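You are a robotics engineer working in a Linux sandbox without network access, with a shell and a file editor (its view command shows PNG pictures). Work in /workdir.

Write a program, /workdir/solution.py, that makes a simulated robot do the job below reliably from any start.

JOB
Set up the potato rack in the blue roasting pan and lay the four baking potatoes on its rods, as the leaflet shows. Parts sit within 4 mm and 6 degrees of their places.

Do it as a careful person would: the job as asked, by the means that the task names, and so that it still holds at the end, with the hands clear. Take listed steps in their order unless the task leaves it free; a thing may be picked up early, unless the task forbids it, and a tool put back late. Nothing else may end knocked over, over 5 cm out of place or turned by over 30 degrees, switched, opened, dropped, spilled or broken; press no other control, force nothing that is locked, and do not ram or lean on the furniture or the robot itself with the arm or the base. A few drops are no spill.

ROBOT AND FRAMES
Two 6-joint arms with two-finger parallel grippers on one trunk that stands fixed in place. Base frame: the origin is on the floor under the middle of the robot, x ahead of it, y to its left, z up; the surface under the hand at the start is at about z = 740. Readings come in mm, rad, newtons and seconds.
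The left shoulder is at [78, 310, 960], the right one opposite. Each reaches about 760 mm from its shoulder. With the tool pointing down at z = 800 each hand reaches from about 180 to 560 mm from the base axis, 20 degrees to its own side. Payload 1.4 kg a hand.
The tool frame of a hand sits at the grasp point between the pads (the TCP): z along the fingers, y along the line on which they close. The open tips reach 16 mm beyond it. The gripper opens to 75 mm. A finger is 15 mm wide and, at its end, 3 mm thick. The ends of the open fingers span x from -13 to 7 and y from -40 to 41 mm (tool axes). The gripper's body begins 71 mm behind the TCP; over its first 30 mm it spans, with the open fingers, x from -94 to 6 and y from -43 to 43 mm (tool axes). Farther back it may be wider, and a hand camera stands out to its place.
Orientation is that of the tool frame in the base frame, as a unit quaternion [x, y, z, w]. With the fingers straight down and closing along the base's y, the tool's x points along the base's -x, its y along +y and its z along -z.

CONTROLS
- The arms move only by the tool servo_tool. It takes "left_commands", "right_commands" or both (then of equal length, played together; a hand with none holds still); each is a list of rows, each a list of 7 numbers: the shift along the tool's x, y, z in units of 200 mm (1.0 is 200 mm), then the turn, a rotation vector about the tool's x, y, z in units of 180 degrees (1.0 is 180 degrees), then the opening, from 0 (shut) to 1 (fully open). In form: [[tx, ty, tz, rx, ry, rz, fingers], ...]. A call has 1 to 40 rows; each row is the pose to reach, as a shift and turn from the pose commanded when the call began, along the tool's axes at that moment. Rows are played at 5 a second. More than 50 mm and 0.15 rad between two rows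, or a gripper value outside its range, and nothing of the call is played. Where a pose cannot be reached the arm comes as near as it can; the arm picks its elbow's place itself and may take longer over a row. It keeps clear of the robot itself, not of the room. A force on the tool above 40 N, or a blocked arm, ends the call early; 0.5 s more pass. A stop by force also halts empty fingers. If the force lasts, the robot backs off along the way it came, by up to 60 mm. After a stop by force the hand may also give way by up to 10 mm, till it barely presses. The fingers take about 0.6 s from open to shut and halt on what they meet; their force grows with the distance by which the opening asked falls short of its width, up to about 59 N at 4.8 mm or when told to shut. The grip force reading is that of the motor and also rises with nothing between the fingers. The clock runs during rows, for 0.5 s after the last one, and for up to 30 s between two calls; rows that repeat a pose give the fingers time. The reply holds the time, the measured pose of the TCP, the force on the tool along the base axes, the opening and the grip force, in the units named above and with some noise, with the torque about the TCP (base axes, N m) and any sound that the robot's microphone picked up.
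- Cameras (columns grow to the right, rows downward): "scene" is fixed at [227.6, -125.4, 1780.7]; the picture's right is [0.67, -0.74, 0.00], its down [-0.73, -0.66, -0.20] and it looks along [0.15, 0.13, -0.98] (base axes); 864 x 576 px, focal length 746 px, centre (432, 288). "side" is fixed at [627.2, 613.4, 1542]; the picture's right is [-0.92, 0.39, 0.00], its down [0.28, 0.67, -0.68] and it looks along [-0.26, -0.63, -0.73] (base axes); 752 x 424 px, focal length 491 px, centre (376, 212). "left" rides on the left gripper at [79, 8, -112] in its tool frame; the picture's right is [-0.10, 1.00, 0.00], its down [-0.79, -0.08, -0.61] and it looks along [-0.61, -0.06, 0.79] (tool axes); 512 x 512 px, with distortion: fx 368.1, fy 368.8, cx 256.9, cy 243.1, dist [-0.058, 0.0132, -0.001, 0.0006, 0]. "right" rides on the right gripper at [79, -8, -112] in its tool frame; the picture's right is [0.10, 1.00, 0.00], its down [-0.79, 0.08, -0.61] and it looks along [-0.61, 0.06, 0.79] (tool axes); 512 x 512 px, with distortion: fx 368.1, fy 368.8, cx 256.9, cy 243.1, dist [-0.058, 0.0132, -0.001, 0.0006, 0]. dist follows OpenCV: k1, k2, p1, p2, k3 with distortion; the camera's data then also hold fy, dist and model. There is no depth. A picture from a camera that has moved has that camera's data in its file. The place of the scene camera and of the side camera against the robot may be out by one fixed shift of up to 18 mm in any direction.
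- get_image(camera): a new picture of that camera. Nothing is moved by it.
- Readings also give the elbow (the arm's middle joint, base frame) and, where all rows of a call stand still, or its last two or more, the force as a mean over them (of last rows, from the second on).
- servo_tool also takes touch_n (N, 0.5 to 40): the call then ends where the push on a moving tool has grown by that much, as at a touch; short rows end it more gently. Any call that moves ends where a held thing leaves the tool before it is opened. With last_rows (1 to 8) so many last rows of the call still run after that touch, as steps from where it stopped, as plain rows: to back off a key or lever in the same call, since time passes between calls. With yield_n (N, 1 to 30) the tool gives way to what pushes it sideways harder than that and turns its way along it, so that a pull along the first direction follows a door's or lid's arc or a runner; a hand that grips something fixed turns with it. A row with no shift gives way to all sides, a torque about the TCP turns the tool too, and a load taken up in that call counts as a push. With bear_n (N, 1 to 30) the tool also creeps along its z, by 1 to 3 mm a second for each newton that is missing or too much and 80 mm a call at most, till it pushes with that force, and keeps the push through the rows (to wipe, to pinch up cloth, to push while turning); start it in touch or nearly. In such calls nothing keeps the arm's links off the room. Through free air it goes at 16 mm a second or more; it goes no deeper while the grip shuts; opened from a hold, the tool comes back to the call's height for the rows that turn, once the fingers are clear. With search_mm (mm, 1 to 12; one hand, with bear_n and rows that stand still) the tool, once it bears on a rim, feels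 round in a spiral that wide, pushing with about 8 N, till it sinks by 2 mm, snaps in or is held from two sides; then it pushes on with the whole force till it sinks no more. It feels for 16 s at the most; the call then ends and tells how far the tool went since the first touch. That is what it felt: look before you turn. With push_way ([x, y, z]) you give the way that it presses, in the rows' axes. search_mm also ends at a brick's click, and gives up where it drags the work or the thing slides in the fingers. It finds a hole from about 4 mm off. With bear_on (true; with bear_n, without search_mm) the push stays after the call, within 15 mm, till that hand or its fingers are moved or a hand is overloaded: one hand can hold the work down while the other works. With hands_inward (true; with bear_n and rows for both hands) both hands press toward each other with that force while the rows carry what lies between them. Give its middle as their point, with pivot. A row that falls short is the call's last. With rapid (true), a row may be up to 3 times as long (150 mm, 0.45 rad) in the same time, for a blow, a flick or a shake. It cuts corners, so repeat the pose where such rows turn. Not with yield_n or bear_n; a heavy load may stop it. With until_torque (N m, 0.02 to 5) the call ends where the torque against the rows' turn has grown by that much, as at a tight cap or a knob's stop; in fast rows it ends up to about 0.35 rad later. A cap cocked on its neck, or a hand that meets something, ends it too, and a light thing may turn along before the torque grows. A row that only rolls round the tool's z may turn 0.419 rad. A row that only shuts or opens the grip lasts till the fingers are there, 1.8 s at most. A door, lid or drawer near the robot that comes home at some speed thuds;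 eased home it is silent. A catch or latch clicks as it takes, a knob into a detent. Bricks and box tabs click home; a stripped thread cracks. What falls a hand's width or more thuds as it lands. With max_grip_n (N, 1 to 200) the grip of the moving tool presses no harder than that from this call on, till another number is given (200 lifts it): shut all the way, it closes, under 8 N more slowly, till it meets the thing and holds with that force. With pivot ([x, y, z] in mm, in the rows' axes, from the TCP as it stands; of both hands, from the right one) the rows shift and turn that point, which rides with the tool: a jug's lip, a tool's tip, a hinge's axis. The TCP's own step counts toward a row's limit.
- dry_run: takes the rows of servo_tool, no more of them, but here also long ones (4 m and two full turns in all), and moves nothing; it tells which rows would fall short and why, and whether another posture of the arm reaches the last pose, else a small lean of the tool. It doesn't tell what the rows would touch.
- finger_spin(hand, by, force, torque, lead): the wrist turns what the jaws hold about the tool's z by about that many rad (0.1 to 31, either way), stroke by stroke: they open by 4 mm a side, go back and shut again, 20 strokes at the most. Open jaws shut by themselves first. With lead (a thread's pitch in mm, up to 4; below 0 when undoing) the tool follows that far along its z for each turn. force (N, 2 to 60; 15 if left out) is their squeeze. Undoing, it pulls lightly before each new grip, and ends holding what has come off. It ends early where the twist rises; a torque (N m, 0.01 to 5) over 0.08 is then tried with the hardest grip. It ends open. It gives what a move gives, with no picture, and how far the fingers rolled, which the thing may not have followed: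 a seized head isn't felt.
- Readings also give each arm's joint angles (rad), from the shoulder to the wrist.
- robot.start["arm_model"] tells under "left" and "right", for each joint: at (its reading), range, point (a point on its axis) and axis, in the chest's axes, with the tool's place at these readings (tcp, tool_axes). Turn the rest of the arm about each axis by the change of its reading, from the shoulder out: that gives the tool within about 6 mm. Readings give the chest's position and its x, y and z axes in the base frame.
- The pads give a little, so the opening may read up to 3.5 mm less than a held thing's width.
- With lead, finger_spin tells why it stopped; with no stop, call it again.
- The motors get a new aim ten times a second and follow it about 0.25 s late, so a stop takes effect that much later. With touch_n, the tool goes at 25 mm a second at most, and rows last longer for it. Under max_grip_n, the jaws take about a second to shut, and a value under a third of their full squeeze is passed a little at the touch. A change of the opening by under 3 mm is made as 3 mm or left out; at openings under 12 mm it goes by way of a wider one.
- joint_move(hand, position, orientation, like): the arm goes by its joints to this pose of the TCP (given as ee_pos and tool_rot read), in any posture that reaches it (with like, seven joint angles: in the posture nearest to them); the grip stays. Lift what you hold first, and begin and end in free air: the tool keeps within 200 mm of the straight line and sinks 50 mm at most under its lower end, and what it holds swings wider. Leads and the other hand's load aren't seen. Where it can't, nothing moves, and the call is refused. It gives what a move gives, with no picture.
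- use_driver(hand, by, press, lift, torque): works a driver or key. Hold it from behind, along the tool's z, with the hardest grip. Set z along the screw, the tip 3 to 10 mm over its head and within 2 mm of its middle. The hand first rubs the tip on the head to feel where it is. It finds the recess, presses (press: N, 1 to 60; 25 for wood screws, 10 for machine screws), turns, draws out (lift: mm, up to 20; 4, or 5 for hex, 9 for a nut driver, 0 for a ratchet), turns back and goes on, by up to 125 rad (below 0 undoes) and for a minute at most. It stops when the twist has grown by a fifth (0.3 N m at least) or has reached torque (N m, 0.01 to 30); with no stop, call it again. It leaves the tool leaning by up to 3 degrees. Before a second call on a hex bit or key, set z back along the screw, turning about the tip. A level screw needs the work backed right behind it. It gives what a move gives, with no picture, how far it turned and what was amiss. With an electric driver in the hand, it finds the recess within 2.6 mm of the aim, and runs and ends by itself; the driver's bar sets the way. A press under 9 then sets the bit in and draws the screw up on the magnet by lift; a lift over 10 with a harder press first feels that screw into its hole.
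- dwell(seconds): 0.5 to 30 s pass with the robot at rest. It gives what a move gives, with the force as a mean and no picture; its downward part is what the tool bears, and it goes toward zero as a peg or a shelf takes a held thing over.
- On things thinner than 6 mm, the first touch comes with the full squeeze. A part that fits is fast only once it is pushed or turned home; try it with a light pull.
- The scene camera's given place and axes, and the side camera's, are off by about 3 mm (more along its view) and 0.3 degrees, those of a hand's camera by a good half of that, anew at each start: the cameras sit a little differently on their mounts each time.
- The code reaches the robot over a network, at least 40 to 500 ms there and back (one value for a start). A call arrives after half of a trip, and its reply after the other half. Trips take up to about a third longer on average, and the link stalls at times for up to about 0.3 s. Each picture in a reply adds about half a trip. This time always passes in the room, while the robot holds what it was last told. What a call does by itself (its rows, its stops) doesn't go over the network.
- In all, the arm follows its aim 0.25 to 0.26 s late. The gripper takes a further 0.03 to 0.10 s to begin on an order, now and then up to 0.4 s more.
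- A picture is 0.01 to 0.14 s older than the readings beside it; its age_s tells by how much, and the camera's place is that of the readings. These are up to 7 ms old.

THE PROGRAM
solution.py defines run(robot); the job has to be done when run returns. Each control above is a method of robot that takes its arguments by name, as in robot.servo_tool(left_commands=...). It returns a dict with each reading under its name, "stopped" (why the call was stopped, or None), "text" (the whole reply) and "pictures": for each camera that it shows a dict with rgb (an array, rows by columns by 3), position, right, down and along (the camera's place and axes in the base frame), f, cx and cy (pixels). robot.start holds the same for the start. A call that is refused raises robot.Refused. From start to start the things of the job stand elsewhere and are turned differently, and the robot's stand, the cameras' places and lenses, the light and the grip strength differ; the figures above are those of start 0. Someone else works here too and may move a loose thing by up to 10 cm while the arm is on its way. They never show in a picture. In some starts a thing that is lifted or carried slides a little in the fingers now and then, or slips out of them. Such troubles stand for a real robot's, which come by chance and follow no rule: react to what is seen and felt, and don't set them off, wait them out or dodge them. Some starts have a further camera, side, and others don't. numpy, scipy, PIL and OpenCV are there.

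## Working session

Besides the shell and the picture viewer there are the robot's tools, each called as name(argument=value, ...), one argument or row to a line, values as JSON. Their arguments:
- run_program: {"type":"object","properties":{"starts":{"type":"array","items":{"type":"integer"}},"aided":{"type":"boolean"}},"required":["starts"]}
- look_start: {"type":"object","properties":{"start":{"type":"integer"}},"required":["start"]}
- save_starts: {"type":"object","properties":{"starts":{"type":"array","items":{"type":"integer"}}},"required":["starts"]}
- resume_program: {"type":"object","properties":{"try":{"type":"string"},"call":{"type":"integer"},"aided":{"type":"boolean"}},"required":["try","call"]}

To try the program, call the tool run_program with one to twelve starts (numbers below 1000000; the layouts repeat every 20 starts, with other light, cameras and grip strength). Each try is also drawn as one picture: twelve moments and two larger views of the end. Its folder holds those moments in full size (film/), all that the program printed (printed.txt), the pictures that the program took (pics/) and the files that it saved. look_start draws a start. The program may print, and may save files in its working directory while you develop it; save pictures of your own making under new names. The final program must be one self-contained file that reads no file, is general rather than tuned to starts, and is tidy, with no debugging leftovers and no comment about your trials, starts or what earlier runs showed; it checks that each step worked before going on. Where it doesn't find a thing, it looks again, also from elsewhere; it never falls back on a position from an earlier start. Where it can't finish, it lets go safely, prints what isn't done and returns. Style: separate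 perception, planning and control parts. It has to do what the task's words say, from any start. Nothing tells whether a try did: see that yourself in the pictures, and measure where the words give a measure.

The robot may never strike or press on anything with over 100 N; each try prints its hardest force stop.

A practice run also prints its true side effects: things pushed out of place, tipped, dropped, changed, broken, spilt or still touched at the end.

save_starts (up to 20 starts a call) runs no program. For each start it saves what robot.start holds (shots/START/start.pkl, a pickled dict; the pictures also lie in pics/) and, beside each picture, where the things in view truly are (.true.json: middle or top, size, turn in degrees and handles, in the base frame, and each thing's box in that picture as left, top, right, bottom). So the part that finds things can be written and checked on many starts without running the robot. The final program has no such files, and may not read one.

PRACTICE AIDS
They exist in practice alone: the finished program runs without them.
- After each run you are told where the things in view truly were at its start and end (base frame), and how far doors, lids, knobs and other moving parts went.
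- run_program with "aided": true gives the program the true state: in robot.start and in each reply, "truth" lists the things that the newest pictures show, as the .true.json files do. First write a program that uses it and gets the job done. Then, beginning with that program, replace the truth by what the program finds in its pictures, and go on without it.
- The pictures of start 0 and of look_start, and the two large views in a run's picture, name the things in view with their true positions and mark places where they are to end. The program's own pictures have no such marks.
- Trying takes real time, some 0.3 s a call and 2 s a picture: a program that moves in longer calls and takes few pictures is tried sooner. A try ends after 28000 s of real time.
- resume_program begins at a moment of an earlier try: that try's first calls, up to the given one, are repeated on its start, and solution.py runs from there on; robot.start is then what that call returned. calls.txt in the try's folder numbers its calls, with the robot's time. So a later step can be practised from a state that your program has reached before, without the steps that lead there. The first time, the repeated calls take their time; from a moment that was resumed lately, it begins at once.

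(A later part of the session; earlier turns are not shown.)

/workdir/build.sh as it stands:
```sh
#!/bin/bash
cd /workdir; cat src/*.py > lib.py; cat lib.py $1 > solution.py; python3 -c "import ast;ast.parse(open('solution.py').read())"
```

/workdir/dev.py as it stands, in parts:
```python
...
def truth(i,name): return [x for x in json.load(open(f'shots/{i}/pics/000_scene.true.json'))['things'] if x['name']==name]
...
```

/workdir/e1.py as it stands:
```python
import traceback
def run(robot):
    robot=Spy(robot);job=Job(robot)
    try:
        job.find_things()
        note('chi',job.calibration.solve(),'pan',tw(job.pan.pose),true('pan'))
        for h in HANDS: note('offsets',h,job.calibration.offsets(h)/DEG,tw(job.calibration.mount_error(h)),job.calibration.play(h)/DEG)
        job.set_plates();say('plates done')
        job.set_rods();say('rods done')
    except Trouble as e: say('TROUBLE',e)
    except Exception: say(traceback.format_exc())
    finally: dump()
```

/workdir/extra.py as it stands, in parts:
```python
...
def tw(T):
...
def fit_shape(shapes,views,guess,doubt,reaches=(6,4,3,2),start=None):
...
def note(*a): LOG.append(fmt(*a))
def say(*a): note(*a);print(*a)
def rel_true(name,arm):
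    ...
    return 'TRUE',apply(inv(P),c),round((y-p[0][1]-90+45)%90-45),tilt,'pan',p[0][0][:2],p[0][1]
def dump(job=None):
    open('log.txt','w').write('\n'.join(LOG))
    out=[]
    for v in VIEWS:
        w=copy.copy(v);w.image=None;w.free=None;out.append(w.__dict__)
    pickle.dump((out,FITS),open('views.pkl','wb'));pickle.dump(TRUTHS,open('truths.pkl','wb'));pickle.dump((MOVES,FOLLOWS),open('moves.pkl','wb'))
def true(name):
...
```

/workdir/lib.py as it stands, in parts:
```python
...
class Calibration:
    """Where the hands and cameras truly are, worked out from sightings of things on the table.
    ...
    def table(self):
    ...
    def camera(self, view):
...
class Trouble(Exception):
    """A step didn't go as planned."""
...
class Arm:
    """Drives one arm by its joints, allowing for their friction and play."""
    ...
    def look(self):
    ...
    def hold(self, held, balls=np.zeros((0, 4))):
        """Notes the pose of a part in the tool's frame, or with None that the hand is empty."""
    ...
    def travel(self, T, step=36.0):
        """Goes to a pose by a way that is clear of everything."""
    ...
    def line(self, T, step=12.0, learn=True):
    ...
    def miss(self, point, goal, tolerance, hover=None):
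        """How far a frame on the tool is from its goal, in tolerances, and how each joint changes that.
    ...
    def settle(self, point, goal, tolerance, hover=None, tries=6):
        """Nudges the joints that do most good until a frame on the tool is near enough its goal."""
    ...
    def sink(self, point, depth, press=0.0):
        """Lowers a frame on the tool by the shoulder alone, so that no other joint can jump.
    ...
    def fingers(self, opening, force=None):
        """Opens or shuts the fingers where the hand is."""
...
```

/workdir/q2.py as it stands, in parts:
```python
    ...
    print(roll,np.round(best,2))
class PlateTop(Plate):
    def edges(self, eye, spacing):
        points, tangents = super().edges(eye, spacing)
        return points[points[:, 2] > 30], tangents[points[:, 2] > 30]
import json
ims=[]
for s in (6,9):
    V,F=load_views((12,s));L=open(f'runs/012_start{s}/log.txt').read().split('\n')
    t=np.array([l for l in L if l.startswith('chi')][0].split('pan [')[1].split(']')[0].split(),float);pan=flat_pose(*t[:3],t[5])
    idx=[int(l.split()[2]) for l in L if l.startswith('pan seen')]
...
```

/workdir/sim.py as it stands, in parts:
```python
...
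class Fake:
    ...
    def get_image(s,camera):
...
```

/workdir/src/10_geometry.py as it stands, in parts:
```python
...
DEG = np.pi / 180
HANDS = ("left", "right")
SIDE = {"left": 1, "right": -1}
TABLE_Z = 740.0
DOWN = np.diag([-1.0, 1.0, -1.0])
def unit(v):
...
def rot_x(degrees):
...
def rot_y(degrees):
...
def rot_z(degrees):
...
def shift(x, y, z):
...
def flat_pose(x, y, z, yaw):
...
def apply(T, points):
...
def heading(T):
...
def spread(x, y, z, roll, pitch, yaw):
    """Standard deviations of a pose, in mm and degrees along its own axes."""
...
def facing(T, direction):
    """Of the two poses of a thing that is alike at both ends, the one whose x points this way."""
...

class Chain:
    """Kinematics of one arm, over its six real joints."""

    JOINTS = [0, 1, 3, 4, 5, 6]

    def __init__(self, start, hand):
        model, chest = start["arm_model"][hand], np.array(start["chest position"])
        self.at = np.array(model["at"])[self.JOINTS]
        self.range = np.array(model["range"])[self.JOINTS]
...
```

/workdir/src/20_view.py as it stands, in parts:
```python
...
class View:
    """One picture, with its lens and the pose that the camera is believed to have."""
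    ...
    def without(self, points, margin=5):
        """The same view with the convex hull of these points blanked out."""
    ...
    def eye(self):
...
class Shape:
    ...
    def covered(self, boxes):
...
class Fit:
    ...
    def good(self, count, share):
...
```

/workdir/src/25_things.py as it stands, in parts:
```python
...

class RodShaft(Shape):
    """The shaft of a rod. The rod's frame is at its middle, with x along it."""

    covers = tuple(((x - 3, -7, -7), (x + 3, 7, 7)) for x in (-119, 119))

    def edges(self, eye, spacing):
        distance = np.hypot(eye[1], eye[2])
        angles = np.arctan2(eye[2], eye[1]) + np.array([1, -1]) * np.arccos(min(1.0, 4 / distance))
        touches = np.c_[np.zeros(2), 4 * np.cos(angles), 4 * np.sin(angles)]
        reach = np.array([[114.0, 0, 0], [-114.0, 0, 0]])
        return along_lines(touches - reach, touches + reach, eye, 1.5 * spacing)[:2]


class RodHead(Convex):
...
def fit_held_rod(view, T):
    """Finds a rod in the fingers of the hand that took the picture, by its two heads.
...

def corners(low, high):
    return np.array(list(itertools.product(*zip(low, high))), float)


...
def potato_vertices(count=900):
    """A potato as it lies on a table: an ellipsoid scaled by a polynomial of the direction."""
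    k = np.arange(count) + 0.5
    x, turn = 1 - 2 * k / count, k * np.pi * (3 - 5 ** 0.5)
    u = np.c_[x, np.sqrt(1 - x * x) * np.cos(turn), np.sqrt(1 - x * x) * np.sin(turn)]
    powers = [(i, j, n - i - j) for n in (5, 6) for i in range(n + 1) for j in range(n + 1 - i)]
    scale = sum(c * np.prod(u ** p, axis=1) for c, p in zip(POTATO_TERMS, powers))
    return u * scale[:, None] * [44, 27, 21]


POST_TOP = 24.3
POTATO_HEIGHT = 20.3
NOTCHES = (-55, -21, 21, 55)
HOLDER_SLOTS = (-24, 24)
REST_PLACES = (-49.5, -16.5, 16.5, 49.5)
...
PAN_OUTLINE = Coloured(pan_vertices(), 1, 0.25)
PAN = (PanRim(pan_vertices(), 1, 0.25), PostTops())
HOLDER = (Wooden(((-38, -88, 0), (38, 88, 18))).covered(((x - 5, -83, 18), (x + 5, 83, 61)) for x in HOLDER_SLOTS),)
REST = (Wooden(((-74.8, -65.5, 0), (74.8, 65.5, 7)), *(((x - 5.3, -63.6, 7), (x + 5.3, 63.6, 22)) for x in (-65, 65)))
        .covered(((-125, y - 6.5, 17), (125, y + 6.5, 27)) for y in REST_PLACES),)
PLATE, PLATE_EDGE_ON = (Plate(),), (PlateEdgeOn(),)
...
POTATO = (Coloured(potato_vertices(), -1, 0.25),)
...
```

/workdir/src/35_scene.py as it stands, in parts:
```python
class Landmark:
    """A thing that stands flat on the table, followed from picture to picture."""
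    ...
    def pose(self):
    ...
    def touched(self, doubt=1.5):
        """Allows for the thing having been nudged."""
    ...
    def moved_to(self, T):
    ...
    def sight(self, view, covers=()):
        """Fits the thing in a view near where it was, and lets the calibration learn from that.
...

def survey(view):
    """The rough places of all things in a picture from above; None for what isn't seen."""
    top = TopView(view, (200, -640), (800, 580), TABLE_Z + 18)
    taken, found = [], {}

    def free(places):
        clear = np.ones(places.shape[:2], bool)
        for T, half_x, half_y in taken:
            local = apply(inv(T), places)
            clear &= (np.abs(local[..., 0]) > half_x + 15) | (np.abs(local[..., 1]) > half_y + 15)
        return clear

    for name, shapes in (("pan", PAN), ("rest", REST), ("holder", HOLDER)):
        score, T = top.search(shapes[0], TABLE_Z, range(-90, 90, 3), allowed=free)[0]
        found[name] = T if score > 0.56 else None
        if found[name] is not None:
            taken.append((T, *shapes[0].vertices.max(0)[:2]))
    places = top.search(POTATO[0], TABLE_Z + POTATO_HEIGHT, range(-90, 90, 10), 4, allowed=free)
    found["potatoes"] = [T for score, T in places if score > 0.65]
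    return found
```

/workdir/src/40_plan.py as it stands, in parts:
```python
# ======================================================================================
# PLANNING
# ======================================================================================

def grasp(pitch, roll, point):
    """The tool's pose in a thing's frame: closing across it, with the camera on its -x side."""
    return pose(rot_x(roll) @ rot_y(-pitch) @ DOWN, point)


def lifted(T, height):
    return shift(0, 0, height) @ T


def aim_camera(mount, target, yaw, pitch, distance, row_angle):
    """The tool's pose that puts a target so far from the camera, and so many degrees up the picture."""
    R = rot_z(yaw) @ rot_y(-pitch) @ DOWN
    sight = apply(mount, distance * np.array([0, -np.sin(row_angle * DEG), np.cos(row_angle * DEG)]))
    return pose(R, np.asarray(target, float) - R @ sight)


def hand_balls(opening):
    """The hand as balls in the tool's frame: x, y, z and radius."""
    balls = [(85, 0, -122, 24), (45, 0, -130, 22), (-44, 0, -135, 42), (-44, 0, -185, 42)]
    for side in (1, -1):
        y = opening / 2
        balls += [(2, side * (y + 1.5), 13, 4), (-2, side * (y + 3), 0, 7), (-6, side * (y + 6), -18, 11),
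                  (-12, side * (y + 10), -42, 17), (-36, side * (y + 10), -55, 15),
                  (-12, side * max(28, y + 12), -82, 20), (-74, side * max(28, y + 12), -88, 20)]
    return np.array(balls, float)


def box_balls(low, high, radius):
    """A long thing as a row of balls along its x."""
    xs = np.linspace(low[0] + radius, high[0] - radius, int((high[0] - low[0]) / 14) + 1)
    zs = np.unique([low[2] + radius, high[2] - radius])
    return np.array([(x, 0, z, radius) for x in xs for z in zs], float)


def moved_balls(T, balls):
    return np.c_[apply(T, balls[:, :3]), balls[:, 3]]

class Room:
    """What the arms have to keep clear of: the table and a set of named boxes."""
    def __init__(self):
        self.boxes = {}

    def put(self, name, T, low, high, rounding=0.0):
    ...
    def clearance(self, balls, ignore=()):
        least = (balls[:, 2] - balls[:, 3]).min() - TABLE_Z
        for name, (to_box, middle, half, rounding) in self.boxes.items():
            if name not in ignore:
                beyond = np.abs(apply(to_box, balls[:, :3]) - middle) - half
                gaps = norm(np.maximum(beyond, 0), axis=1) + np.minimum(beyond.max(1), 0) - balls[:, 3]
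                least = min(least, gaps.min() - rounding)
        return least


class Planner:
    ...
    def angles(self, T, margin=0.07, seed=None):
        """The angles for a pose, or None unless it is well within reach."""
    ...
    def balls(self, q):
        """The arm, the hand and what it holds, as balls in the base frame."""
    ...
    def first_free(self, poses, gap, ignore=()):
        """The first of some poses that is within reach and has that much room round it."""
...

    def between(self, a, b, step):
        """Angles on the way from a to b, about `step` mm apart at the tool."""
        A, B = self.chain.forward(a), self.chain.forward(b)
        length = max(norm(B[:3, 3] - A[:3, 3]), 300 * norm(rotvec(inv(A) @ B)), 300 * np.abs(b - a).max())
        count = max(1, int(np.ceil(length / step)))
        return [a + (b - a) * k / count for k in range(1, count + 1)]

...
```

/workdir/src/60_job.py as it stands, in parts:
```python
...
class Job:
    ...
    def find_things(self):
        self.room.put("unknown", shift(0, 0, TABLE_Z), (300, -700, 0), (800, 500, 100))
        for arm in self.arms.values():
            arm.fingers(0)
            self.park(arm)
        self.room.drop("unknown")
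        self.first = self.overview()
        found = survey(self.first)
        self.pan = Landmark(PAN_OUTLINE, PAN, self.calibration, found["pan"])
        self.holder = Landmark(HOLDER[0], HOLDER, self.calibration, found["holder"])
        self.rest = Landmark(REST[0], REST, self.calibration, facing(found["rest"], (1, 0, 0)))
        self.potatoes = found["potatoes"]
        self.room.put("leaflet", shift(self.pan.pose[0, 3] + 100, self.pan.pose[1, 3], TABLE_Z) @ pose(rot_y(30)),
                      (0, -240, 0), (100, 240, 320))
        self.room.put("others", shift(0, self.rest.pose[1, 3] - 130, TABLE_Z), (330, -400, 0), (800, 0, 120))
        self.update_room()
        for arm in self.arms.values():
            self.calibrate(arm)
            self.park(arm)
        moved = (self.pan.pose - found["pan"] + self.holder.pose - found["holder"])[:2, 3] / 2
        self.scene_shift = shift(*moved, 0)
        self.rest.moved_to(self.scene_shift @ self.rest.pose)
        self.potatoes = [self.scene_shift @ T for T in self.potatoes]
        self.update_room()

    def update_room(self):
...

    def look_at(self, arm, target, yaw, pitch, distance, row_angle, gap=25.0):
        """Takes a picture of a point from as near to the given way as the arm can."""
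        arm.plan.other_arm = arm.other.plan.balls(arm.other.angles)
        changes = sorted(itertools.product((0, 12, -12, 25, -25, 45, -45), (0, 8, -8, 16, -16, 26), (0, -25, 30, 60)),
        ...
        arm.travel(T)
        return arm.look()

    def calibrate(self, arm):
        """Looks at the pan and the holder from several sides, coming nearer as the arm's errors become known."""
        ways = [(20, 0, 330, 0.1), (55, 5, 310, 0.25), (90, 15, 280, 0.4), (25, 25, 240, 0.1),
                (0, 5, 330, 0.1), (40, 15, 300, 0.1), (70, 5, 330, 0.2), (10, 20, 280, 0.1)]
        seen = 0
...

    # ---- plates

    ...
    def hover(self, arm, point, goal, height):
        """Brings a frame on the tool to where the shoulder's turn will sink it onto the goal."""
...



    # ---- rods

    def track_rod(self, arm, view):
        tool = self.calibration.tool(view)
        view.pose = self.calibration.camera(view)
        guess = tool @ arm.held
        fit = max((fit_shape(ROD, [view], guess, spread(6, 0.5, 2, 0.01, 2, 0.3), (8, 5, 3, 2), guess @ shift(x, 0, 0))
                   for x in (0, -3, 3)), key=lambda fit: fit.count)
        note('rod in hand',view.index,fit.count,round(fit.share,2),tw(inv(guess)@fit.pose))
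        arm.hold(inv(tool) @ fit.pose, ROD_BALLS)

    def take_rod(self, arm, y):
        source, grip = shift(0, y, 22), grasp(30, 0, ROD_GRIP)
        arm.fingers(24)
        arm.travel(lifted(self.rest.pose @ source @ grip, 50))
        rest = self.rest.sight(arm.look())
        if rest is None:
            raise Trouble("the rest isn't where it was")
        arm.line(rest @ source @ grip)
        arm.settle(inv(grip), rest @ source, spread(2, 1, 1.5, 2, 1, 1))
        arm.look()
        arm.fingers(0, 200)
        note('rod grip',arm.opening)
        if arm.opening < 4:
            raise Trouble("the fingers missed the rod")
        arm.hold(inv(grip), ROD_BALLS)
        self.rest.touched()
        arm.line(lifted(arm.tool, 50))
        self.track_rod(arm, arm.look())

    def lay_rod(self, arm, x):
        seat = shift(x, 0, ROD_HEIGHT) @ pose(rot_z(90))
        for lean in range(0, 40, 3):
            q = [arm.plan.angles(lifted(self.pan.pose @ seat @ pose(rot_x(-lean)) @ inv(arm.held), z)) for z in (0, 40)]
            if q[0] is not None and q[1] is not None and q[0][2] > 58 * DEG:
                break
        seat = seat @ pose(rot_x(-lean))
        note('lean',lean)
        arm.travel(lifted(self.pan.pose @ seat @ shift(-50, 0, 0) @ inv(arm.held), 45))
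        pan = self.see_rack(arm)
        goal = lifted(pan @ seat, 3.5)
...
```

View /workdir/v/a.png

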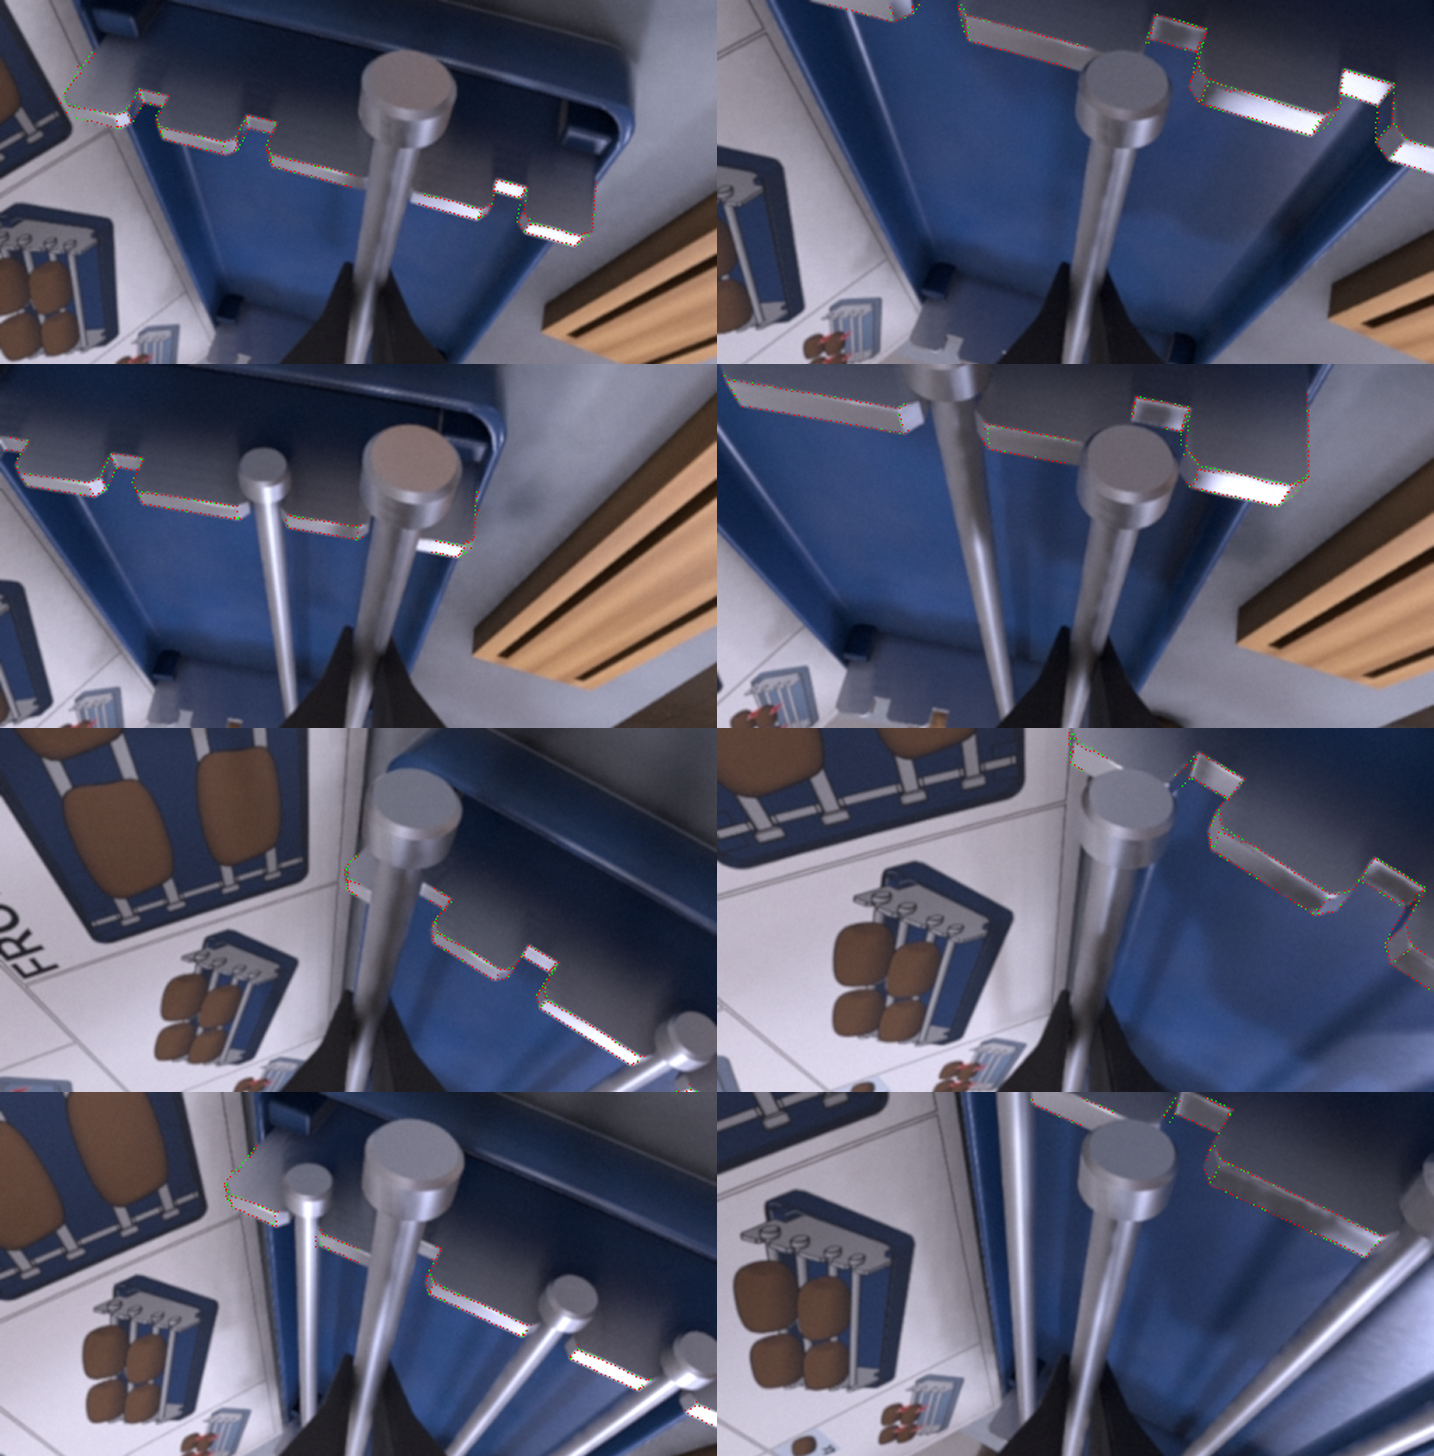

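```bash
cd /workdir; cp -r src src_old1; python3 - <<'E'
s=open('src/10_geometry.py').read()
s=s.replace('''class Chain:''','''def upright(T, direction):
    """Of the four poses of a thing that is alike on both sides too, the one that also has its z up."""
    return facing(T if T[2, 2] >= 0 else T @ pose(rot_x(180)), direction)


class Chain:''')
open('src/10_geometry.py','w').write(s)

s=open('src/25_things.py').read()
s=s.replace('''class RodShaft(Shape):''','''class PlateTop(Plate):
    """What shows of a plate above the pan's rim."""

    def edges(self, eye, spacing):
        points, tangents = super().edges(eye, spacing)
        return points[points[:, 2] > 30], tangents[points[:, 2] > 30]


class RodShaft(Shape):''')
s=s.replace('''    """A potato as it lies on a table: an ellipsoid scaled by a polynomial of the direction."""''','''    """A potato, with x along it and y across its width: an ellipsoid scaled by a polynomial."""''')
s=s.replace("    return u * scale[:, None] * [44, 27, 21]","    return (u * scale[:, None] * [44, 27, 21]) @ rot_x(POTATO_ROLL)")
s=s.replace("POTATO_HEIGHT = 20.3\n","POTATO_HEIGHT, POTATO_ROLL = 20.3, 13.0\n")
s=s.replace('''def corners(low, high):''','''def fit_potato(views, T, doubt, reaches=(30, 20, 12, 8, 5, 3, 2)):
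    """Fits a potato near a pose, trying it each way round."""
    turns = [pose(rot_z(yaw) @ rot_x(roll)) for yaw in (0, 180) for roll in (0, 180)]
    return max((fit_shape(POTATO, views, T @ turn, doubt, reaches) for turn in turns), key=lambda fit: fit.count)


def corners(low, high):''')
open('src/25_things.py','w').write(s)

s=open('src/35_scene.py').read()
s=s.replace('''        found[name] = T if score > 0.56 else None
        if found[name] is not None:
            taken.append((T, *shapes[0].vertices.max(0)[:2]))
''','''        found[name] = None
        if score > 0.56:
            found[name] = level(fit_shape(shapes, [view], T, spread(4, 4, 0.1, 0.01, 0.01, 2), (5, 4, 3)).pose)
            taken.append((T, *shapes[0].vertices.max(0)[:2]))
''')
s=s.replace('''def survey(view):''','''def level(T):
    return flat_pose(*T[:3, 3], heading(T))


def survey(view):''')
open('src/35_scene.py','w').write(s)

s=open('src/40_plan.py').read()
s=s.replace('''        self.boxes = {}
''','''        self.boxes, self.table = {}, TABLE_Z
''')
s=s.replace("least = (balls[:, 2] - balls[:, 3]).min() - TABLE_Z","least = (balls[:, 2] - balls[:, 3]).min() - self.table")
s=s.replace('''    def between(self, a, b, step):''','''    def strain(self, T, height):
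        """0 for a pose that the arm takes with its elbow well bent, 1 at full stretch, None beyond that.

        The arm also has to reach the pose that lies `height` above it.
        """
        q = self.angles(T, 0.05)
        if q is None or self.angles(lifted(T, height), 0.05, q) is None:
            return None
        return max(0.0, (58 - q[2] / DEG) / 32)

    def leaning(self, seat, held):
        """A seat, rolled toward the robot by as little as brings a held part there without strain."""
        best = (np.inf, None)
        for lean in range(0, 40, 3):
            rolled = seat @ pose(rot_x(SIDE[self.hand] * lean))
            strain = self.strain(rolled @ inv(held), 30)
            if strain is not None and strain + lean / 40 < best[0]:
                best = (strain + lean / 40, rolled)
        return best[1]

    def between(self, a, b, step):''')
s+='''
def potato_grip(pitch, roll):
    return grasp(pitch, roll, (0, 0, 0)) @ shift(0, 0, -7)


def plan_potato(planner, source, name, seat, most_lean, most_roll):
    """The best way for one arm to take a potato and lay it flat on a seat.

    Returns its cost, the grip in the potato's frame and the potato's goal; None if there is none.
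    """
    ways = []
    for pitch, lean in itertools.product((18, 25, 32, 38), range(-15, most_lean + 1, 3)):
        roll = SIDE[planner.hand] * lean
        strain = planner.strain(seat @ potato_grip(pitch, roll), 30)
        if strain is not None:
            ways += [(strain + (lean / 20) ** 2 + ((pitch - 25) / 20) ** 2 + abs(left) / 3, pitch, roll, left)
                     for left in range(-most_roll, most_roll + 1, 3)]
    shoulder = np.array([78, 310 * SIDE[planner.hand], 0])
    lying = upright(source, (source[:3, 3] - shoulder) * [1, 1, 0])
    for cost, pitch, roll, left in sorted(ways):
        grip = potato_grip(pitch, roll - left)
        if (planner.strain(lying @ grip, 50) is not None and planner.first_free([lying @ grip], 4, [name]) is not None
                and planner.first_free([seat @ potato_grip(pitch, roll)], 1, [name, "rod"]) is not None):
            return cost, inv(source) @ lying @ grip, seat @ pose(rot_x(left)) @ inv(lying) @ source
    return None

'''
s=s.replace('''            if name not in ignore:''','''            if name not in ignore and name[0] not in ignore:''')
open('src/40_plan.py','w').write(s)
E
cat > src/45_world.py <<'E'
class Workplace:
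    """What is known of the things on the table. Parts of the rack are kept in the pan's frame."""

    def __init__(self, calibration, room, found):
        self.calibration, self.room = calibration, room
        self.pan = Landmark(PAN_OUTLINE, PAN, calibration, facing(found["pan"], (1, 0, 0)))
        self.holder = Landmark(HOLDER[0], HOLDER, calibration, facing(found["holder"], (1, 0, 0)))
        self.rest = Landmark(REST[0], REST, calibration, facing(found["rest"], (1, 0, 0)))
        self.potatoes = dict(enumerate(found["potatoes"]))
        self.plates, self.rods, self.laid = {}, [], {}
        room.put(("leaflet",), shift(self.pan.pose[0, 3] + 100, self.pan.pose[1, 3], TABLE_Z) @ pose(rot_y(30)),
                 (0, -240, 0), (100, 240, 320))
        room.put(("others",), shift(0, self.rest.pose[1, 3] - 130, TABLE_Z), (330, -400, 0), (800, 0, 120))
        self.refresh()

    def rack(self):
        """The parts that are in the pan, as boxes by name."""
        boxes = {("plate", side): ((-81, 110 * side - 4, 0), (81, 110 * side + 4, 56)) for side in self.plates}
        boxes.update({("rod", x): ((x - 4, -122, ROD_SEAT - 4), (x + 4, 122, ROD_SEAT + 4)) for x in self.rods})
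        for place, T in self.laid.items():
            boxes["potato", place] = (T[:3, 3] - [27, 44, 21], T[:3, 3] + [27, 44, 21])
        return boxes

    def potato(self, key):
        """The pose of a potato on the table, by its number, or on the rack, by its place."""
        return self.potatoes[key] if key in self.potatoes else self.pan.pose @ self.laid[key]

    def refresh(self):
        """Tells the room where things are now."""
        room, pan = self.room, self.pan.pose
        room.table = self.calibration.table
        room.boxes = {name: box for name, box in room.boxes.items() if name[0] in ("leaflet", "others")}
        room.put(("pan",), pan, (-85, -135, 0), (85, 135, 28))
        room.put(("holder",), self.holder.pose, (-38, -88, 0), (38, 88, 58 if len(self.plates) < 2 else 18))
        room.put(("rest",), self.rest.pose, (-122, -66, 0), (122, 66, 30))
        for name, (low, high) in self.rack().items():
            room.put(name, pan, low, high, {"plate": 0, "rod": 4, "potato": 17}[name[0]])
        for key, T in self.potatoes.items():
            room.put(("potato", key), T, (-44, -27, -21), (44, 27, 21), 17)

    def see_pan(self, view):
        return self.pan.sight(view, self.rack().values())

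    def see_plate(self, view, pan, side):
        """The pose of a plate that stands in the pan, or None if it isn't seen there."""
        seat = pan @ self.plates[side]
        covers = [((x - 7, -125 - 110 * side, 37), (x + 7, 125 - 110 * side, 51)) for x in self.rods]
        fit = fit_shape([PlateTop().covered(covers)], [view], seat, spread(2.5, 2, 1.2, 1.5, 0.3, 0.5), (12, 8, 5, 3, 2))
        return fit.pose if fit.good(50, 0.65) else None


E
python3 - <<'E'
old=open('/workdir/src_old1/60_job.py').read()
def part(a,b): return old[old.index(a):old.index(b)]
plates=part("    # ---- plates","    # ---- rods")
plates=plates.replace("self.pan","self.place.pan").replace("self.holder","self.place.holder").replace("self.place.pan.sight(view.without(apply(arm.tool @ arm.held, PLATE[0].vertices)), self.rack)","self.place.see_pan(view.without(apply(arm.tool @ arm.held, PLATE[0].vertices)))")
plates=plates.replace('''        arm.look()
        note('left',rel_true('notched',arm))
        y = seat[1, 3]
        self.rack.append(((-81, y - 4, 0), (81, y + 4, 56)))
        self.update_room()
''','''        side = SIDE[arm.hand]
        self.place.plates[side] = seat
        self.place.refresh()
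        view = self.look_at(arm, (pan @ seat)[:3, 3] + [0, 0, 30], -60 * side, 10, 230, 18)
        pan = self.place.see_pan(view)
        plate = None if pan is None else self.place.see_plate(view, pan, side)
        note('left',plate is not None and tw(inv(pan@seat)@plate),rel_true('notched',arm))
        if plate is not None:
            self.place.plates[side] = seat @ shift((inv(pan) @ plate)[0, 3], 0, 0)
''')
head='''# ======================================================================================
# THE JOB
# ======================================================================================

PAN_FLOOR, ROD_SEAT, POTATO_SEAT = 3.5, 47.5, 68.0
PLATE_GRIP, ROD_GRIP = (-38, 0, 36), (-49, 0, 4.3)
PLATE_BALLS = box_balls((-80, 0, 0), (80, 0, 52), 3)
ROD_BALLS = box_balls((-122, 0, -6), (122, 0, 6), 6)
POTATO_BALLS = box_balls((-44, 0, -24), (44, 0, 24), 24)
NEAR_CORNER, FAR_CORNER = shift(-76, 0, 0), shift(76, 0, 0)
POTATO_PLACES = ((38, -52), (38, 52), (-38, -52), (-38, 52))
RELAY = POTATO_PLACES[-1]


class Job:
    def __init__(self, robot):
        self.robot = robot
        self.calibration = Calibration({hand: Chain(robot.start, hand) for hand in HANDS})
        self.room = Room()
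        self.arms = {hand: Arm(robot, hand, self.calibration, self.room) for hand in HANDS}
        self.arms["left"].other, self.arms["right"].other = self.arms["right"], self.arms["left"]
        self.scene_shift = np.eye(4)
        self.place = None

    def overview(self):
        view = View("scene", self.robot.get_image(camera="scene")["pictures"]["scene"])
        view.pose = self.scene_shift @ view.given
        return view

    def park(self, arm):
        arm.travel(pose(DOWN, (280, 440 * SIDE[arm.hand], 960)))

    def find_things(self):
        self.room.put(("unknown",), shift(0, 0, TABLE_Z), (300, -700, 0), (800, 500, 100))
        for arm in self.arms.values():
            arm.fingers(0)
            self.park(arm)
        self.first = self.overview()
        found = survey(self.first)
        place = self.place = Workplace(self.calibration, self.room, found)
        surveyed = place.pan.pose
        for arm in self.arms.values():
            self.calibrate(arm)
            self.park(arm)
        self.scene_shift = place.pan.pose @ inv(surveyed)
        place.rest.moved_to(self.scene_shift @ place.rest.pose)
        place.potatoes = {key: self.scene_shift @ T for key, T in place.potatoes.items()}
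        place.refresh()

'''
mid=part("    def look_at(","    # ---- plates").replace("self.pan","self.place.pan").replace("self.holder","self.place.holder").replace("self.update_room()","self.place.refresh()")
rest='''    # ---- rods

    def track_rod(self, arm, view):
        tool = self.calibration.tool(view)
        view.pose = self.calibration.camera(view)
        fit = fit_held_rod(view, tool @ arm.held)
        note('rod in hand',view.index,fit.count,round(fit.share,2),tw(inv(tool@arm.held@shift(-49,0,0))@fit.pose@shift(-49,0,0)))
        if not fit.good(25, 0.5):
            raise Trouble("the rod isn't where the fingers took it")
        arm.hold(inv(tool) @ fit.pose, ROD_BALLS)
        return view.without(apply(fit.pose, RodHead(-1).vertices)).without(apply(fit.pose, corners((-116, -4, -4), (122, 4, 4))))

    def take_rod(self, arm, y):
        source, grip, rest = shift(0, y, 22), grasp(30, 0, ROD_GRIP), self.place.rest
        arm.fingers(24)
        arm.travel(lifted(rest.pose @ source @ grip, 50))
        seen = rest.sight(arm.look())
        if seen is None:
            raise Trouble("the rest isn't where it was")
        arm.line(seen @ source @ grip)
        arm.settle(inv(grip), seen @ source, spread(2, 1, 1.5, 2, 1, 1))
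        arm.fingers(0, 200)
        if arm.opening < 4:
            raise Trouble("the fingers missed the rod")
        arm.hold(inv(grip), ROD_BALLS)
        rest.touched()
        arm.line(lifted(arm.tool, 50))
        self.track_rod(arm, arm.look())

    def stand_off(self, arm, seat, hidden):
        """Looks at the pan from above and behind a seat, and returns the pan's pose."""
        raised = arm.plan.leaning(lifted(self.place.pan.pose @ seat @ shift(-70, 0, 0), 75), arm.held)
        if raised is None:
            raise Trouble("the %s arm can't reach the pan" % arm.hand)
        arm.travel(raised @ inv(arm.held))
        view = hidden(arm, arm.look())
        pan = self.place.see_pan(view)
        note('pan seen',view.index,pan is not None and tw(inv(self.place.pan.pose)@pan))
        if pan is None:
            raise Trouble("the pan isn't where it was")
        return pan

    def see_notches(self, arm, x):
        """The pose of a rod that lies in a pair of notches, going by the plate under the camera."""
        view, side = self.track_rod(arm, arm.look()), SIDE[arm.hand]
        pan = self.place.pan.pose
        plate = self.place.see_plate(view, pan, side)
        if plate is None:
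            raise Trouble("the plate isn't where it was")
        near, far = (apply(T, (x, 0, ROD_SEAT - PAN_FLOOR)) for T in (plate, pan @ self.place.plates[-side]))
        error = near - apply(pan @ self.place.plates[side], (x, 0, ROD_SEAT - PAN_FLOOR))
        note('plate seen',view.index,error)
        way = unit((far + error / 2 - near) * [1, 1, 0])
        return flat_pose(*(near + 110 * way), np.arctan2(way[1], way[0]) / DEG)

    def lay_rod(self, arm, x):
        seat = shift(x, 0, ROD_SEAT) @ pose(rot_z(-90 * SIDE[arm.hand]))
        pan = self.stand_off(arm, seat, self.track_rod)
        rolled = arm.plan.leaning(pan @ seat, arm.held)
        if rolled is None:
            raise Trouble("the %s arm can't reach the notches" % arm.hand)
        lean, notches = inv(pan @ seat) @ rolled, pan @ seat
        tolerance = spread(1, 1.2, 3, 3, 0.5, 0.4)
        arm.line(lifted(rolled, 40) @ inv(arm.held), 25)
        self.hover(arm, arm.held, lifted(rolled, 3.5), 18)
        for _ in range(5):
            notches = self.see_notches(arm, x)
            goal, point = lifted(notches, 3.5), arm.held @ inv(lean)
            if np.abs(arm.miss(point, goal, tolerance, 18)[0]).max() < 1.3:
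                break
            arm.settle(point, goal, tolerance, 18)
        note('aligned',_,round(tw(lean)[3]),tw(inv(notches)@arm.tool@point),rel_true('rack rod',arm))
        self.set_down(arm, point, notches, 1.0)
        notches = self.see_notches(arm, x)
        ends = apply(inv(notches) @ arm.tool @ arm.held, [(-110, 0, 0), (110, 0, 0)]) - [(-110, 0, 0), (110, 0, 0)]
        note('sunk',ends.ravel(),rel_true('rack rod',arm))
        arm.fingers(18)
        arm.hold(None)
        arm.line(arm.tool @ shift(0, 0, -30))
        arm.line(arm.tool @ shift(12, 0, -35), 25)
        arm.look()
        note('left',rel_true('rack rod',arm))
        self.place.rods.append(x)
        self.place.pan.touched(0.7)
        self.place.refresh()

    def set_down(self, arm, point, seat, above):
        """Sinks a frame on the tool till it is that little above its seat, or rests on something."""
        press = 0.0
        while press < 7:
            height = (inv(seat) @ arm.tool @ point)[2, 3]
            if height < above + 1.5:
                break
            came = arm.sink(point, height - above, press)
            note('  sank',round(height,1),round(came,1),press)
            press += 2.0 if came > 1 else 3.0

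    def set_rods(self):
        arm, rest = self.arms["right"], self.place.rest
        view = self.look_at(arm, rest.pose[:3, 3], heading(rest.pose), 5, 340, 9)
        if rest.sight(view) is None:
            raise Trouble("the rest isn't where it was")
        for y, x in zip(REST_PLACES[::-1], (-21, -55, 55, 21)):
            self.take_rod(arm, y)
            self.lay_rod(arm, x)
        arm.fingers(0)
        self.park(arm)

    # ---- potatoes

    def inspect_potato(self, key):
        T = self.place.potatoes[key]
        arm = self.arms["left" if T[1, 3] > 0 else "right"]
        view = self.look_at(arm, T[:3, 3], 0, 15, 220, 20)
        fit = max((fit_shape(POTATO, [view], T @ pose(rot_z(yaw) @ rot_x(POTATO_ROLL)), spread(10, 10, 2, 1, 1, 10),
                             (30, 20, 12, 8, 5, 3, 2)) for yaw in (0, 180)), key=lambda fit: fit.count)
        note('inspect',view.index,fit.count,round(fit.share,2),tw(inv(T)@fit.pose))
        if not fit.good(40, 0.6):
            raise Trouble("a potato isn't where it was")
        self.place.potatoes[key] = lifted(fit.pose, self.calibration.table + POTATO_HEIGHT - fit.pose[2, 3])

    def track_potato(self, arm, view):
        tool = self.calibration.tool(view)
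        view.pose = self.calibration.camera(view)
        fit = fit_shape(POTATO, [view], tool @ arm.held, spread(3, 2, 2, 2, 3, 2), (20, 12, 8, 5, 3, 2))
        note('potato in hand',view.index,fit.count,round(fit.share,2),tw(inv(tool@arm.held)@fit.pose))
        if not fit.good(25, 0.5):
            raise Trouble("the potato isn't where the fingers took it")
        arm.hold(inv(tool) @ fit.pose, POTATO_BALLS)
        return view.without(apply(fit.pose, POTATO[0].vertices))

    def take_potato(self, arm, key, grip):
        T = self.place.potato(key)
        arm.fingers(68)
        arm.travel(lifted(T @ grip, 55) @ shift(0, 0, -10))
        view = arm.look()
        fit = fit_shape(POTATO, [view], T, spread(6, 6, 3, 1, 1, 4), (30, 20, 12, 8, 5, 3, 2))
        note('potato seen',view.index,fit.count,round(fit.share,2),tw(inv(T)@fit.pose))
        if not fit.good(40, 0.6):
            raise Trouble("the potato isn't where it was")
        T = fit.pose
        above = np.eye(4)
        arm.line(T @ grip @ shift(0, 0, -35), 20)
        arm.line(T @ grip, 8)
        arm.settle(inv(grip), T, spread(2, 1.2, 1.5, 1.5, 2, 1.5))
        note('grasp',tw(inv(T@grip)@arm.tool))
        arm.fingers(0, 18)
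        note('width',arm.opening,arm.reply[arm.hand+'_grip_force'])
        if arm.opening < 35:
            raise Trouble("the fingers missed the potato")
        held = inv(arm.tool) @ T
        arm.hold(shift(0, -held[1, 3], 0) @ held, POTATO_BALLS)
        (self.place.potatoes if key in self.place.potatoes else self.place.laid).pop(key)
        self.place.refresh()
        arm.line(lifted(arm.tool, 50))
        self.track_potato(arm, arm.look())

    def lay_potato(self, arm, place, goal):
        """`goal` is the potato's pose in the pan's frame."""
        way = (0, -SIDE[arm.hand], 0)
        turn = inv(goal) @ upright(goal, way)
        seat, tolerance = goal @ turn, spread(0.9, 1.2, 3, 2, 1.5, 1.2)
        pan = self.potato_stand_off(arm, seat, turn)
        arm.line(lifted(pan @ seat, 45) @ inv(arm.held @ turn), 25)
        self.hover(arm, arm.held @ turn, pan @ seat, 18)
        for _ in range(4):
            view = self.track_potato(arm, arm.look())
            seen = self.place.see_pan(view)
            note('pan seen',view.index,seen is not None and tw(inv(pan)@seen))
            pan = self.place.pan.pose if seen is None else seen
            if np.abs(arm.miss(arm.held @ turn, pan @ seat, tolerance, 18)[0]).max() < 1.3:
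                break
            arm.settle(arm.held @ turn, pan @ seat, tolerance, 18)
        note('aligned',_,tw(inv(pan@seat)@arm.tool@arm.held@turn),rel_true('potato',arm))
        self.set_down(arm, arm.held @ turn, pan @ seat, -1.0)
        self.track_potato(arm, arm.look())
        note('sunk',tw(inv(pan@seat)@arm.tool@arm.held@turn),rel_true('potato',arm))
        self.place.laid[place] = inv(pan) @ arm.tool @ arm.held
        arm.fingers(arm.opening + 14)
        arm.hold(None)
        arm.line(arm.tool @ shift(0, 0, -50))
        self.place.pan.touched(0.7)
        self.place.refresh()
        self.check_potatoes(arm, [place])

    def potato_stand_off(self, arm, seat, turn):
        raised = arm.plan.leaning(lifted(self.place.pan.pose @ level(seat) @ shift(-60, 0, 0), 70), arm.held @ turn)
        arm.travel(raised @ inv(arm.held @ turn))
        view = self.track_potato(arm, arm.look())
        pan = self.place.see_pan(view)
        note('pan seen',view.index,pan is not None and tw(inv(self.place.pan.pose)@pan))
        if pan is None:
            raise Trouble("the pan isn't where it was")
        return pan

    def check_potatoes(self, arm, places):
        pan = self.place.pan.pose
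        view = self.look_at(arm, apply(pan, (0, 30 * SIDE[arm.hand], 60)), -60 * SIDE[arm.hand], 5, 270, 20)
        pan = self.place.see_pan(view)
        if pan is None:
            raise Trouble("the pan isn't where it was")
        for place in places:
            fit = fit_shape(POTATO, [view], pan @ self.place.laid[place], spread(4, 3, 1.5, 6, 3, 4), (16, 10, 6, 4, 3, 2))
            self.place.laid[place] = inv(pan) @ fit.pose
            note('laid',view.index,place,fit.count,round(fit.share,2),tw(inv(self.potato_seat(arm,place))@upright(inv(pan)@fit.pose,(0,-SIDE[arm.hand],0))),rel_place(place))

    def potato_seat(self, arm, place):
        return shift(*place, POTATO_SEAT) @ pose(rot_z(-90 * SIDE[arm.hand]))

    def best_move(self, keys, places, most_lean, most_roll):
        moves, pan = [], self.place.pan.pose
        for arm, key, place in itertools.product(self.arms.values(), keys, places):
            arm.plan.other_arm, opening, arm.plan.opening = np.zeros((0, 4)), arm.plan.opening, 68
            plan = plan_potato(arm.plan, self.place.potato(key), ("potato", key), pan @ self.potato_seat(arm, place), most_lean, most_roll)
            arm.plan.opening = opening
            if plan is not None:
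                own_side = place[1] * SIDE[arm.hand] > 0
                moves.append((plan[0] + 10 * own_side, arm, key, plan[1], place, inv(pan) @ plan[2]))
        return min(moves, key=lambda move: move[0])[1:] if moves else None

    def next_potato_move(self):
        laid, loose = self.place.laid, list(self.place.potatoes)
        empty = [place for place in POTATO_PLACES[:3] if place not in laid]
        row = [place for place in empty if place[0] == empty[0][0]]
        if row and RELAY in laid:
            return self.best_move([RELAY], row, 24, 0) or self.best_move([RELAY], row, 36, 15)
        if row:
            awkward = sorted(loose, key=lambda key: upright(self.place.potato(key), (1, 0, 0))[2, 1])
            return self.best_move(loose, row, 21, 3) or self.best_move(awkward[:1], [RELAY], 24, 15) or self.best_move(loose, [RELAY], 36, 15)
        if RELAY not in laid:
            return self.best_move(loose, [RELAY], 24, 15)
        return None

    def set_potatoes(self):
        for key in self.place.potatoes:
            self.inspect_potato(key)
        self.place.refresh()
        while True:
            t=time.time()
            move = self.next_potato_move()
            if move is None:
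                break
            arm, key, grip, place, goal = move
            note('MOVE',arm.hand,key,place,tw(inv(self.potato_seat(arm,place))@upright(goal,(0,-SIDE[arm.hand],0))),tw(inv(self.potato_seat(arm,place))@goal@grip@pose(DOWN)),round(time.time()-t,1))
            self.park(arm.other)
            self.take_potato(arm, key, grip)
            self.lay_potato(arm, place, goal)
        for arm in self.arms.values():
            self.park(arm)
'''
open('/workdir/src/60_job.py','w').write(head+mid+plates+rest)
s=open('/workdir/dbg.py').read()
s=s.replace("def dump(job","""def rel_place(place):
    p=true('pan');t=true('potato')
    if not p or not t: return None
    P=flat_pose(*p[0][0][:2],740,p[0][1]+90);c,y,tilt=min(t,key=lambda x:norm(apply(inv(P),x[0])[:2]-place))
    return 'TRUE',apply(inv(P),c)-[*place,68],round((y-p[0][1]+90)%180-90),tilt
def dump(job""")
open('/workdir/dbg.py','w').write(s)
s=open('/workdir/e1.py').read()
s=s.replace("job.pan.pose","job.place.pan.pose").replace("say('rods done')","say('rods done')\n        job.set_potatoes();say('potatoes done')")
open('/workdir/e1.py','w').write(s)
E
cat dbg.py e1.py > extra.py; ./build.sh extra.py
cat > q3.py <<'E'
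from dev import *
import time,lib
lib.note=lambda *a:print(*a)
class R:
    def __init__(s,st): s.start=st
for i in (0,1,5,7,9,10,16):
    st=pickle.load(open(f'shots/{i}/start.pkl','rb'));job=Job(R(st))
    def P(n,z=740):
        return [flat_pose(*p['centre'][:2],z,p['yaw']) for p in truth(i,n)]
    try: pots=[T@pose(rot_x(13)) for T in P('baking potato',760.3)];found=dict(pan=P('roasting pan')[0]@pose(rot_z(90)),holder=P('plate holder')[0]@pose(rot_z(90)),rest=shift(480,-330,740),potatoes=pots)
    except IndexError: print(i,'hidden');continue
    w=job.place=Workplace(job.calibration,job.room,found);w.plates={1:np.eye(4),-1:np.eye(4)};w.rods=list(NOTCHES);w.refresh();print('layout',i,len(pots))
    while True:
        t=time.time();m=job.next_potato_move()
        if m is None:break
        arm,key,grip,place,goal=m;S=job.potato_seat(arm,place)
        print('  ',arm.hand,key,place,'theta',tw(inv(S)@upright(goal,(0,-SIDE[arm.hand],0)))[3].round(),'hand',tw(inv(S)@goal@grip@pose(DOWN))[3:5].round(),round(time.time()-t,1))
        (w.potatoes if key in w.potatoes else w.laid).pop(key);w.laid[place]=goal;w.refresh()
    print('   laid',len(w.laid))
E
python3 q3.py
```

```text
layout 0 4
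   right 0 (38, 52) theta -0.0 hand [-12. -32.] 2.5
   left 1 (38, -52) theta 0.0 hand [ 20. -38.] 1.0
   left 2 (-38, -52) theta 0.0 hand [ 12. -32.] 1.1
   left 3 (-38, 52) theta -0.0 hand [ -3. -32.] 1.0
   laid 4
1 hidden
5 hidden
layout 7 4
   right 0 (38, 52) theta -0.0 hand [-15. -32.] 1.9
   left 2 (-38, 52) theta 0.0 hand [ 15. -32.] 1.7
   right (-38, 52) (38, -52) theta 0.0 hand [-12. -32.] 0.2
   left 1 (-38, -52) theta 0.0 hand [ 20. -38.] 0.8
   left 3 (-38, 52) theta 9.0 hand [  6. -38.] 1.3
   laid 4
9 hidden
10 hidden
16 hidden
```

```bash
cd /workdir; sed -i 's/key=lambda key: upright(self.place.potato(key), (1, 0, 0))\[2, 1\])/key=lambda key: -upright(self.place.potato(key), (1, 0, 0))[2, 1])/' src/60_job.py; ./build.sh extra.py
```

```text
(no output)
```

run_program(
  starts=[7,8],
  aided=true,
)

```text
start 7: the program ran to its end; ended at 282 s after 183 calls; force stops 0; side effects: roast potato0 is still touched; picture: runs/013_start7/film.png
truly, at the start (base frame, mm): roasting pan middle [574.0, -107.0, 754.0], turned -94.0 degrees; notched plate middle [384.0, -150.0, 772.0], turned -85.0 degrees; notched plate middle [432.0, -146.0, 772.0], turned -85.0 degrees; rack rod middle [517.0, -319.0, 762.0], turned -3.0 degrees; rack rod middle [516.0, -352.0, 762.0], turned -3.0 degrees; rack rod middle [514.0, -384.0, 762.0], turned -3.0 degrees; rack rod middle [512.0, -417.0, 762.0], turned -3.0 degrees; baking potato middle [484.0, 90.0, 760.0], turned -6.0 degrees; baking potato middle [486.0, 188.0, 760.0], turned 175.0 degrees; baking potato middle [611.0, 100.0, 760.0], turned -178.0 degrees; baking potato middle [610.0, 178.0, 760.0], turned 7.0 degrees; plate holder middle [408.0, -148.0, 749.0], turned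 -85.0 degrees; rod rest middle [515.0, -369.0, 751.0], turned -93.0 degrees; spacer sleeve middle [430.0, -580.0, 761.0], turned -90.0 degrees; ricing disc middle [530.0, -550.0, 761.0], turned -90.0 degrees; disc rest middle [530.0, -550.0, 750.0], turned -90.0 degrees
truly, at the end (base frame, mm): roasting pan middle [574.0, -107.0, 754.0], turned -94.0 degrees; notched plate middle [581.0, 2.0, 770.0], turned -4.0 degrees; notched plate middle [566.0, -217.0, 770.0], turned 176.0 degrees; rack rod middle [552.0, -105.0, 788.0], turned 86.0 degrees; rack rod middle [518.0, -103.0, 788.0], turned 86.0 degrees; rack rod middle [628.0, -110.0, 788.0], turned 86.0 degrees; rack rod middle [594.0, -109.0, 788.0], turned 86.0 degrees; baking potato middle [484.0, 90.0, 760.0], turned -6.0 degrees; baking potato middle [486.0, 188.0, 760.0], turned 175.0 degrees; baking potato middle [611.0, 100.0, 760.0], turned -178.0 degrees; baking potato middle [610.0, 178.0, 760.0], turned 7.0 degrees; plate holder middle [407.0, -146.0, 749.0], turned -85.0 degrees; rack leaflet middle [786.0, -100.0, 873.0], turned -90.0 degrees
plates done
rods done
TROUBLE the right arm can't reach there

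start 8: the program ran to its end; ended at 184 s after 121 calls; force stops 0; side effects: roast rod1 is still touched; picture: runs/013_start8/film.png
truly, at the start (base frame, mm): roasting pan middle [575.0, 46.0, 754.0], turned -90.0 degrees; notched plate middle [399.0, 46.0, 772.0], turned -98.0 degrees; notched plate middle [446.0, 40.0, 772.0], turned -98.0 degrees; rack rod middle [489.0, -138.0, 762.0], turned 11.0 degrees; rack rod middle [495.0, -170.0, 762.0], turned 11.0 degrees; rack rod middle [502.0, -203.0, 762.0], turned 11.0 degrees; rack rod middle [508.0, -235.0, 762.0], turned 11.0 degrees; baking potato middle [484.0, 240.0, 760.0], turned -6.0 degrees; baking potato middle [486.0, 338.0, 760.0], turned 175.0 degrees; baking potato middle [611.0, 250.0, 760.0], turned -178.0 degrees; baking potato middle [610.0, 328.0, 760.0], turned 7.0 degrees; spacer sleeve middle [430.0, -430.0, 761.0], turned -90.0 degrees; spacer sleeve middle [430.0, -500.0, 761.0], turned -90.0 degrees; ricing disc middle [530.0, -400.0, 761.0], turned -90.0 degrees; press plunger middle [530.0, -500.0, 797.0], turned -90.0 degrees; disc rest middle [530.0, -400.0, 750.0], turned -90.0 degrees
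truly, at the end (base frame, mm): roasting pan middle [575.0, 46.0, 754.0], turned -90.0 degrees; notched plate middle [573.0, 156.0, 770.0], turned 0.0 degrees; notched plate middle [574.0, -64.0, 770.0], turned -180.0 degrees; rack rod middle [553.0, 47.0, 788.0], turned 90.0 degrees; rack rod middle [520.0, -26.0, 859.0], turned 90.0 degrees; rack rod middle [502.0, -202.0, 762.0], turned 11.0 degrees; rack rod middle [508.0, -235.0, 762.0], turned 11.0 degrees; baking potato middle [484.0, 240.0, 760.0], turned -6.0 degrees; baking potato middle [486.0, 338.0, 760.0], turned 175.0 degrees; baking potato middle [611.0, 250.0, 760.0], turned -178.0 degrees; baking potato middle [610.0, 328.0, 760.0], turned 7.0 degrees; rod rest middle [499.0, -187.0, 751.0], turned -79.0 degrees; plate holder middle [421.0, 43.0, 749.0], turned -98.0 degrees; rack leaflet middle [782.0, 21.0, 873.0], turned -89.0 degrees; ricing disc middle [530.0, -400.0, 761.0], turned -90.0 degrees; disc rest middle [530.0, -400.0, 750.0], turned -90.0 degrees
plates done
TROUBLE the pan isn't where it was
```

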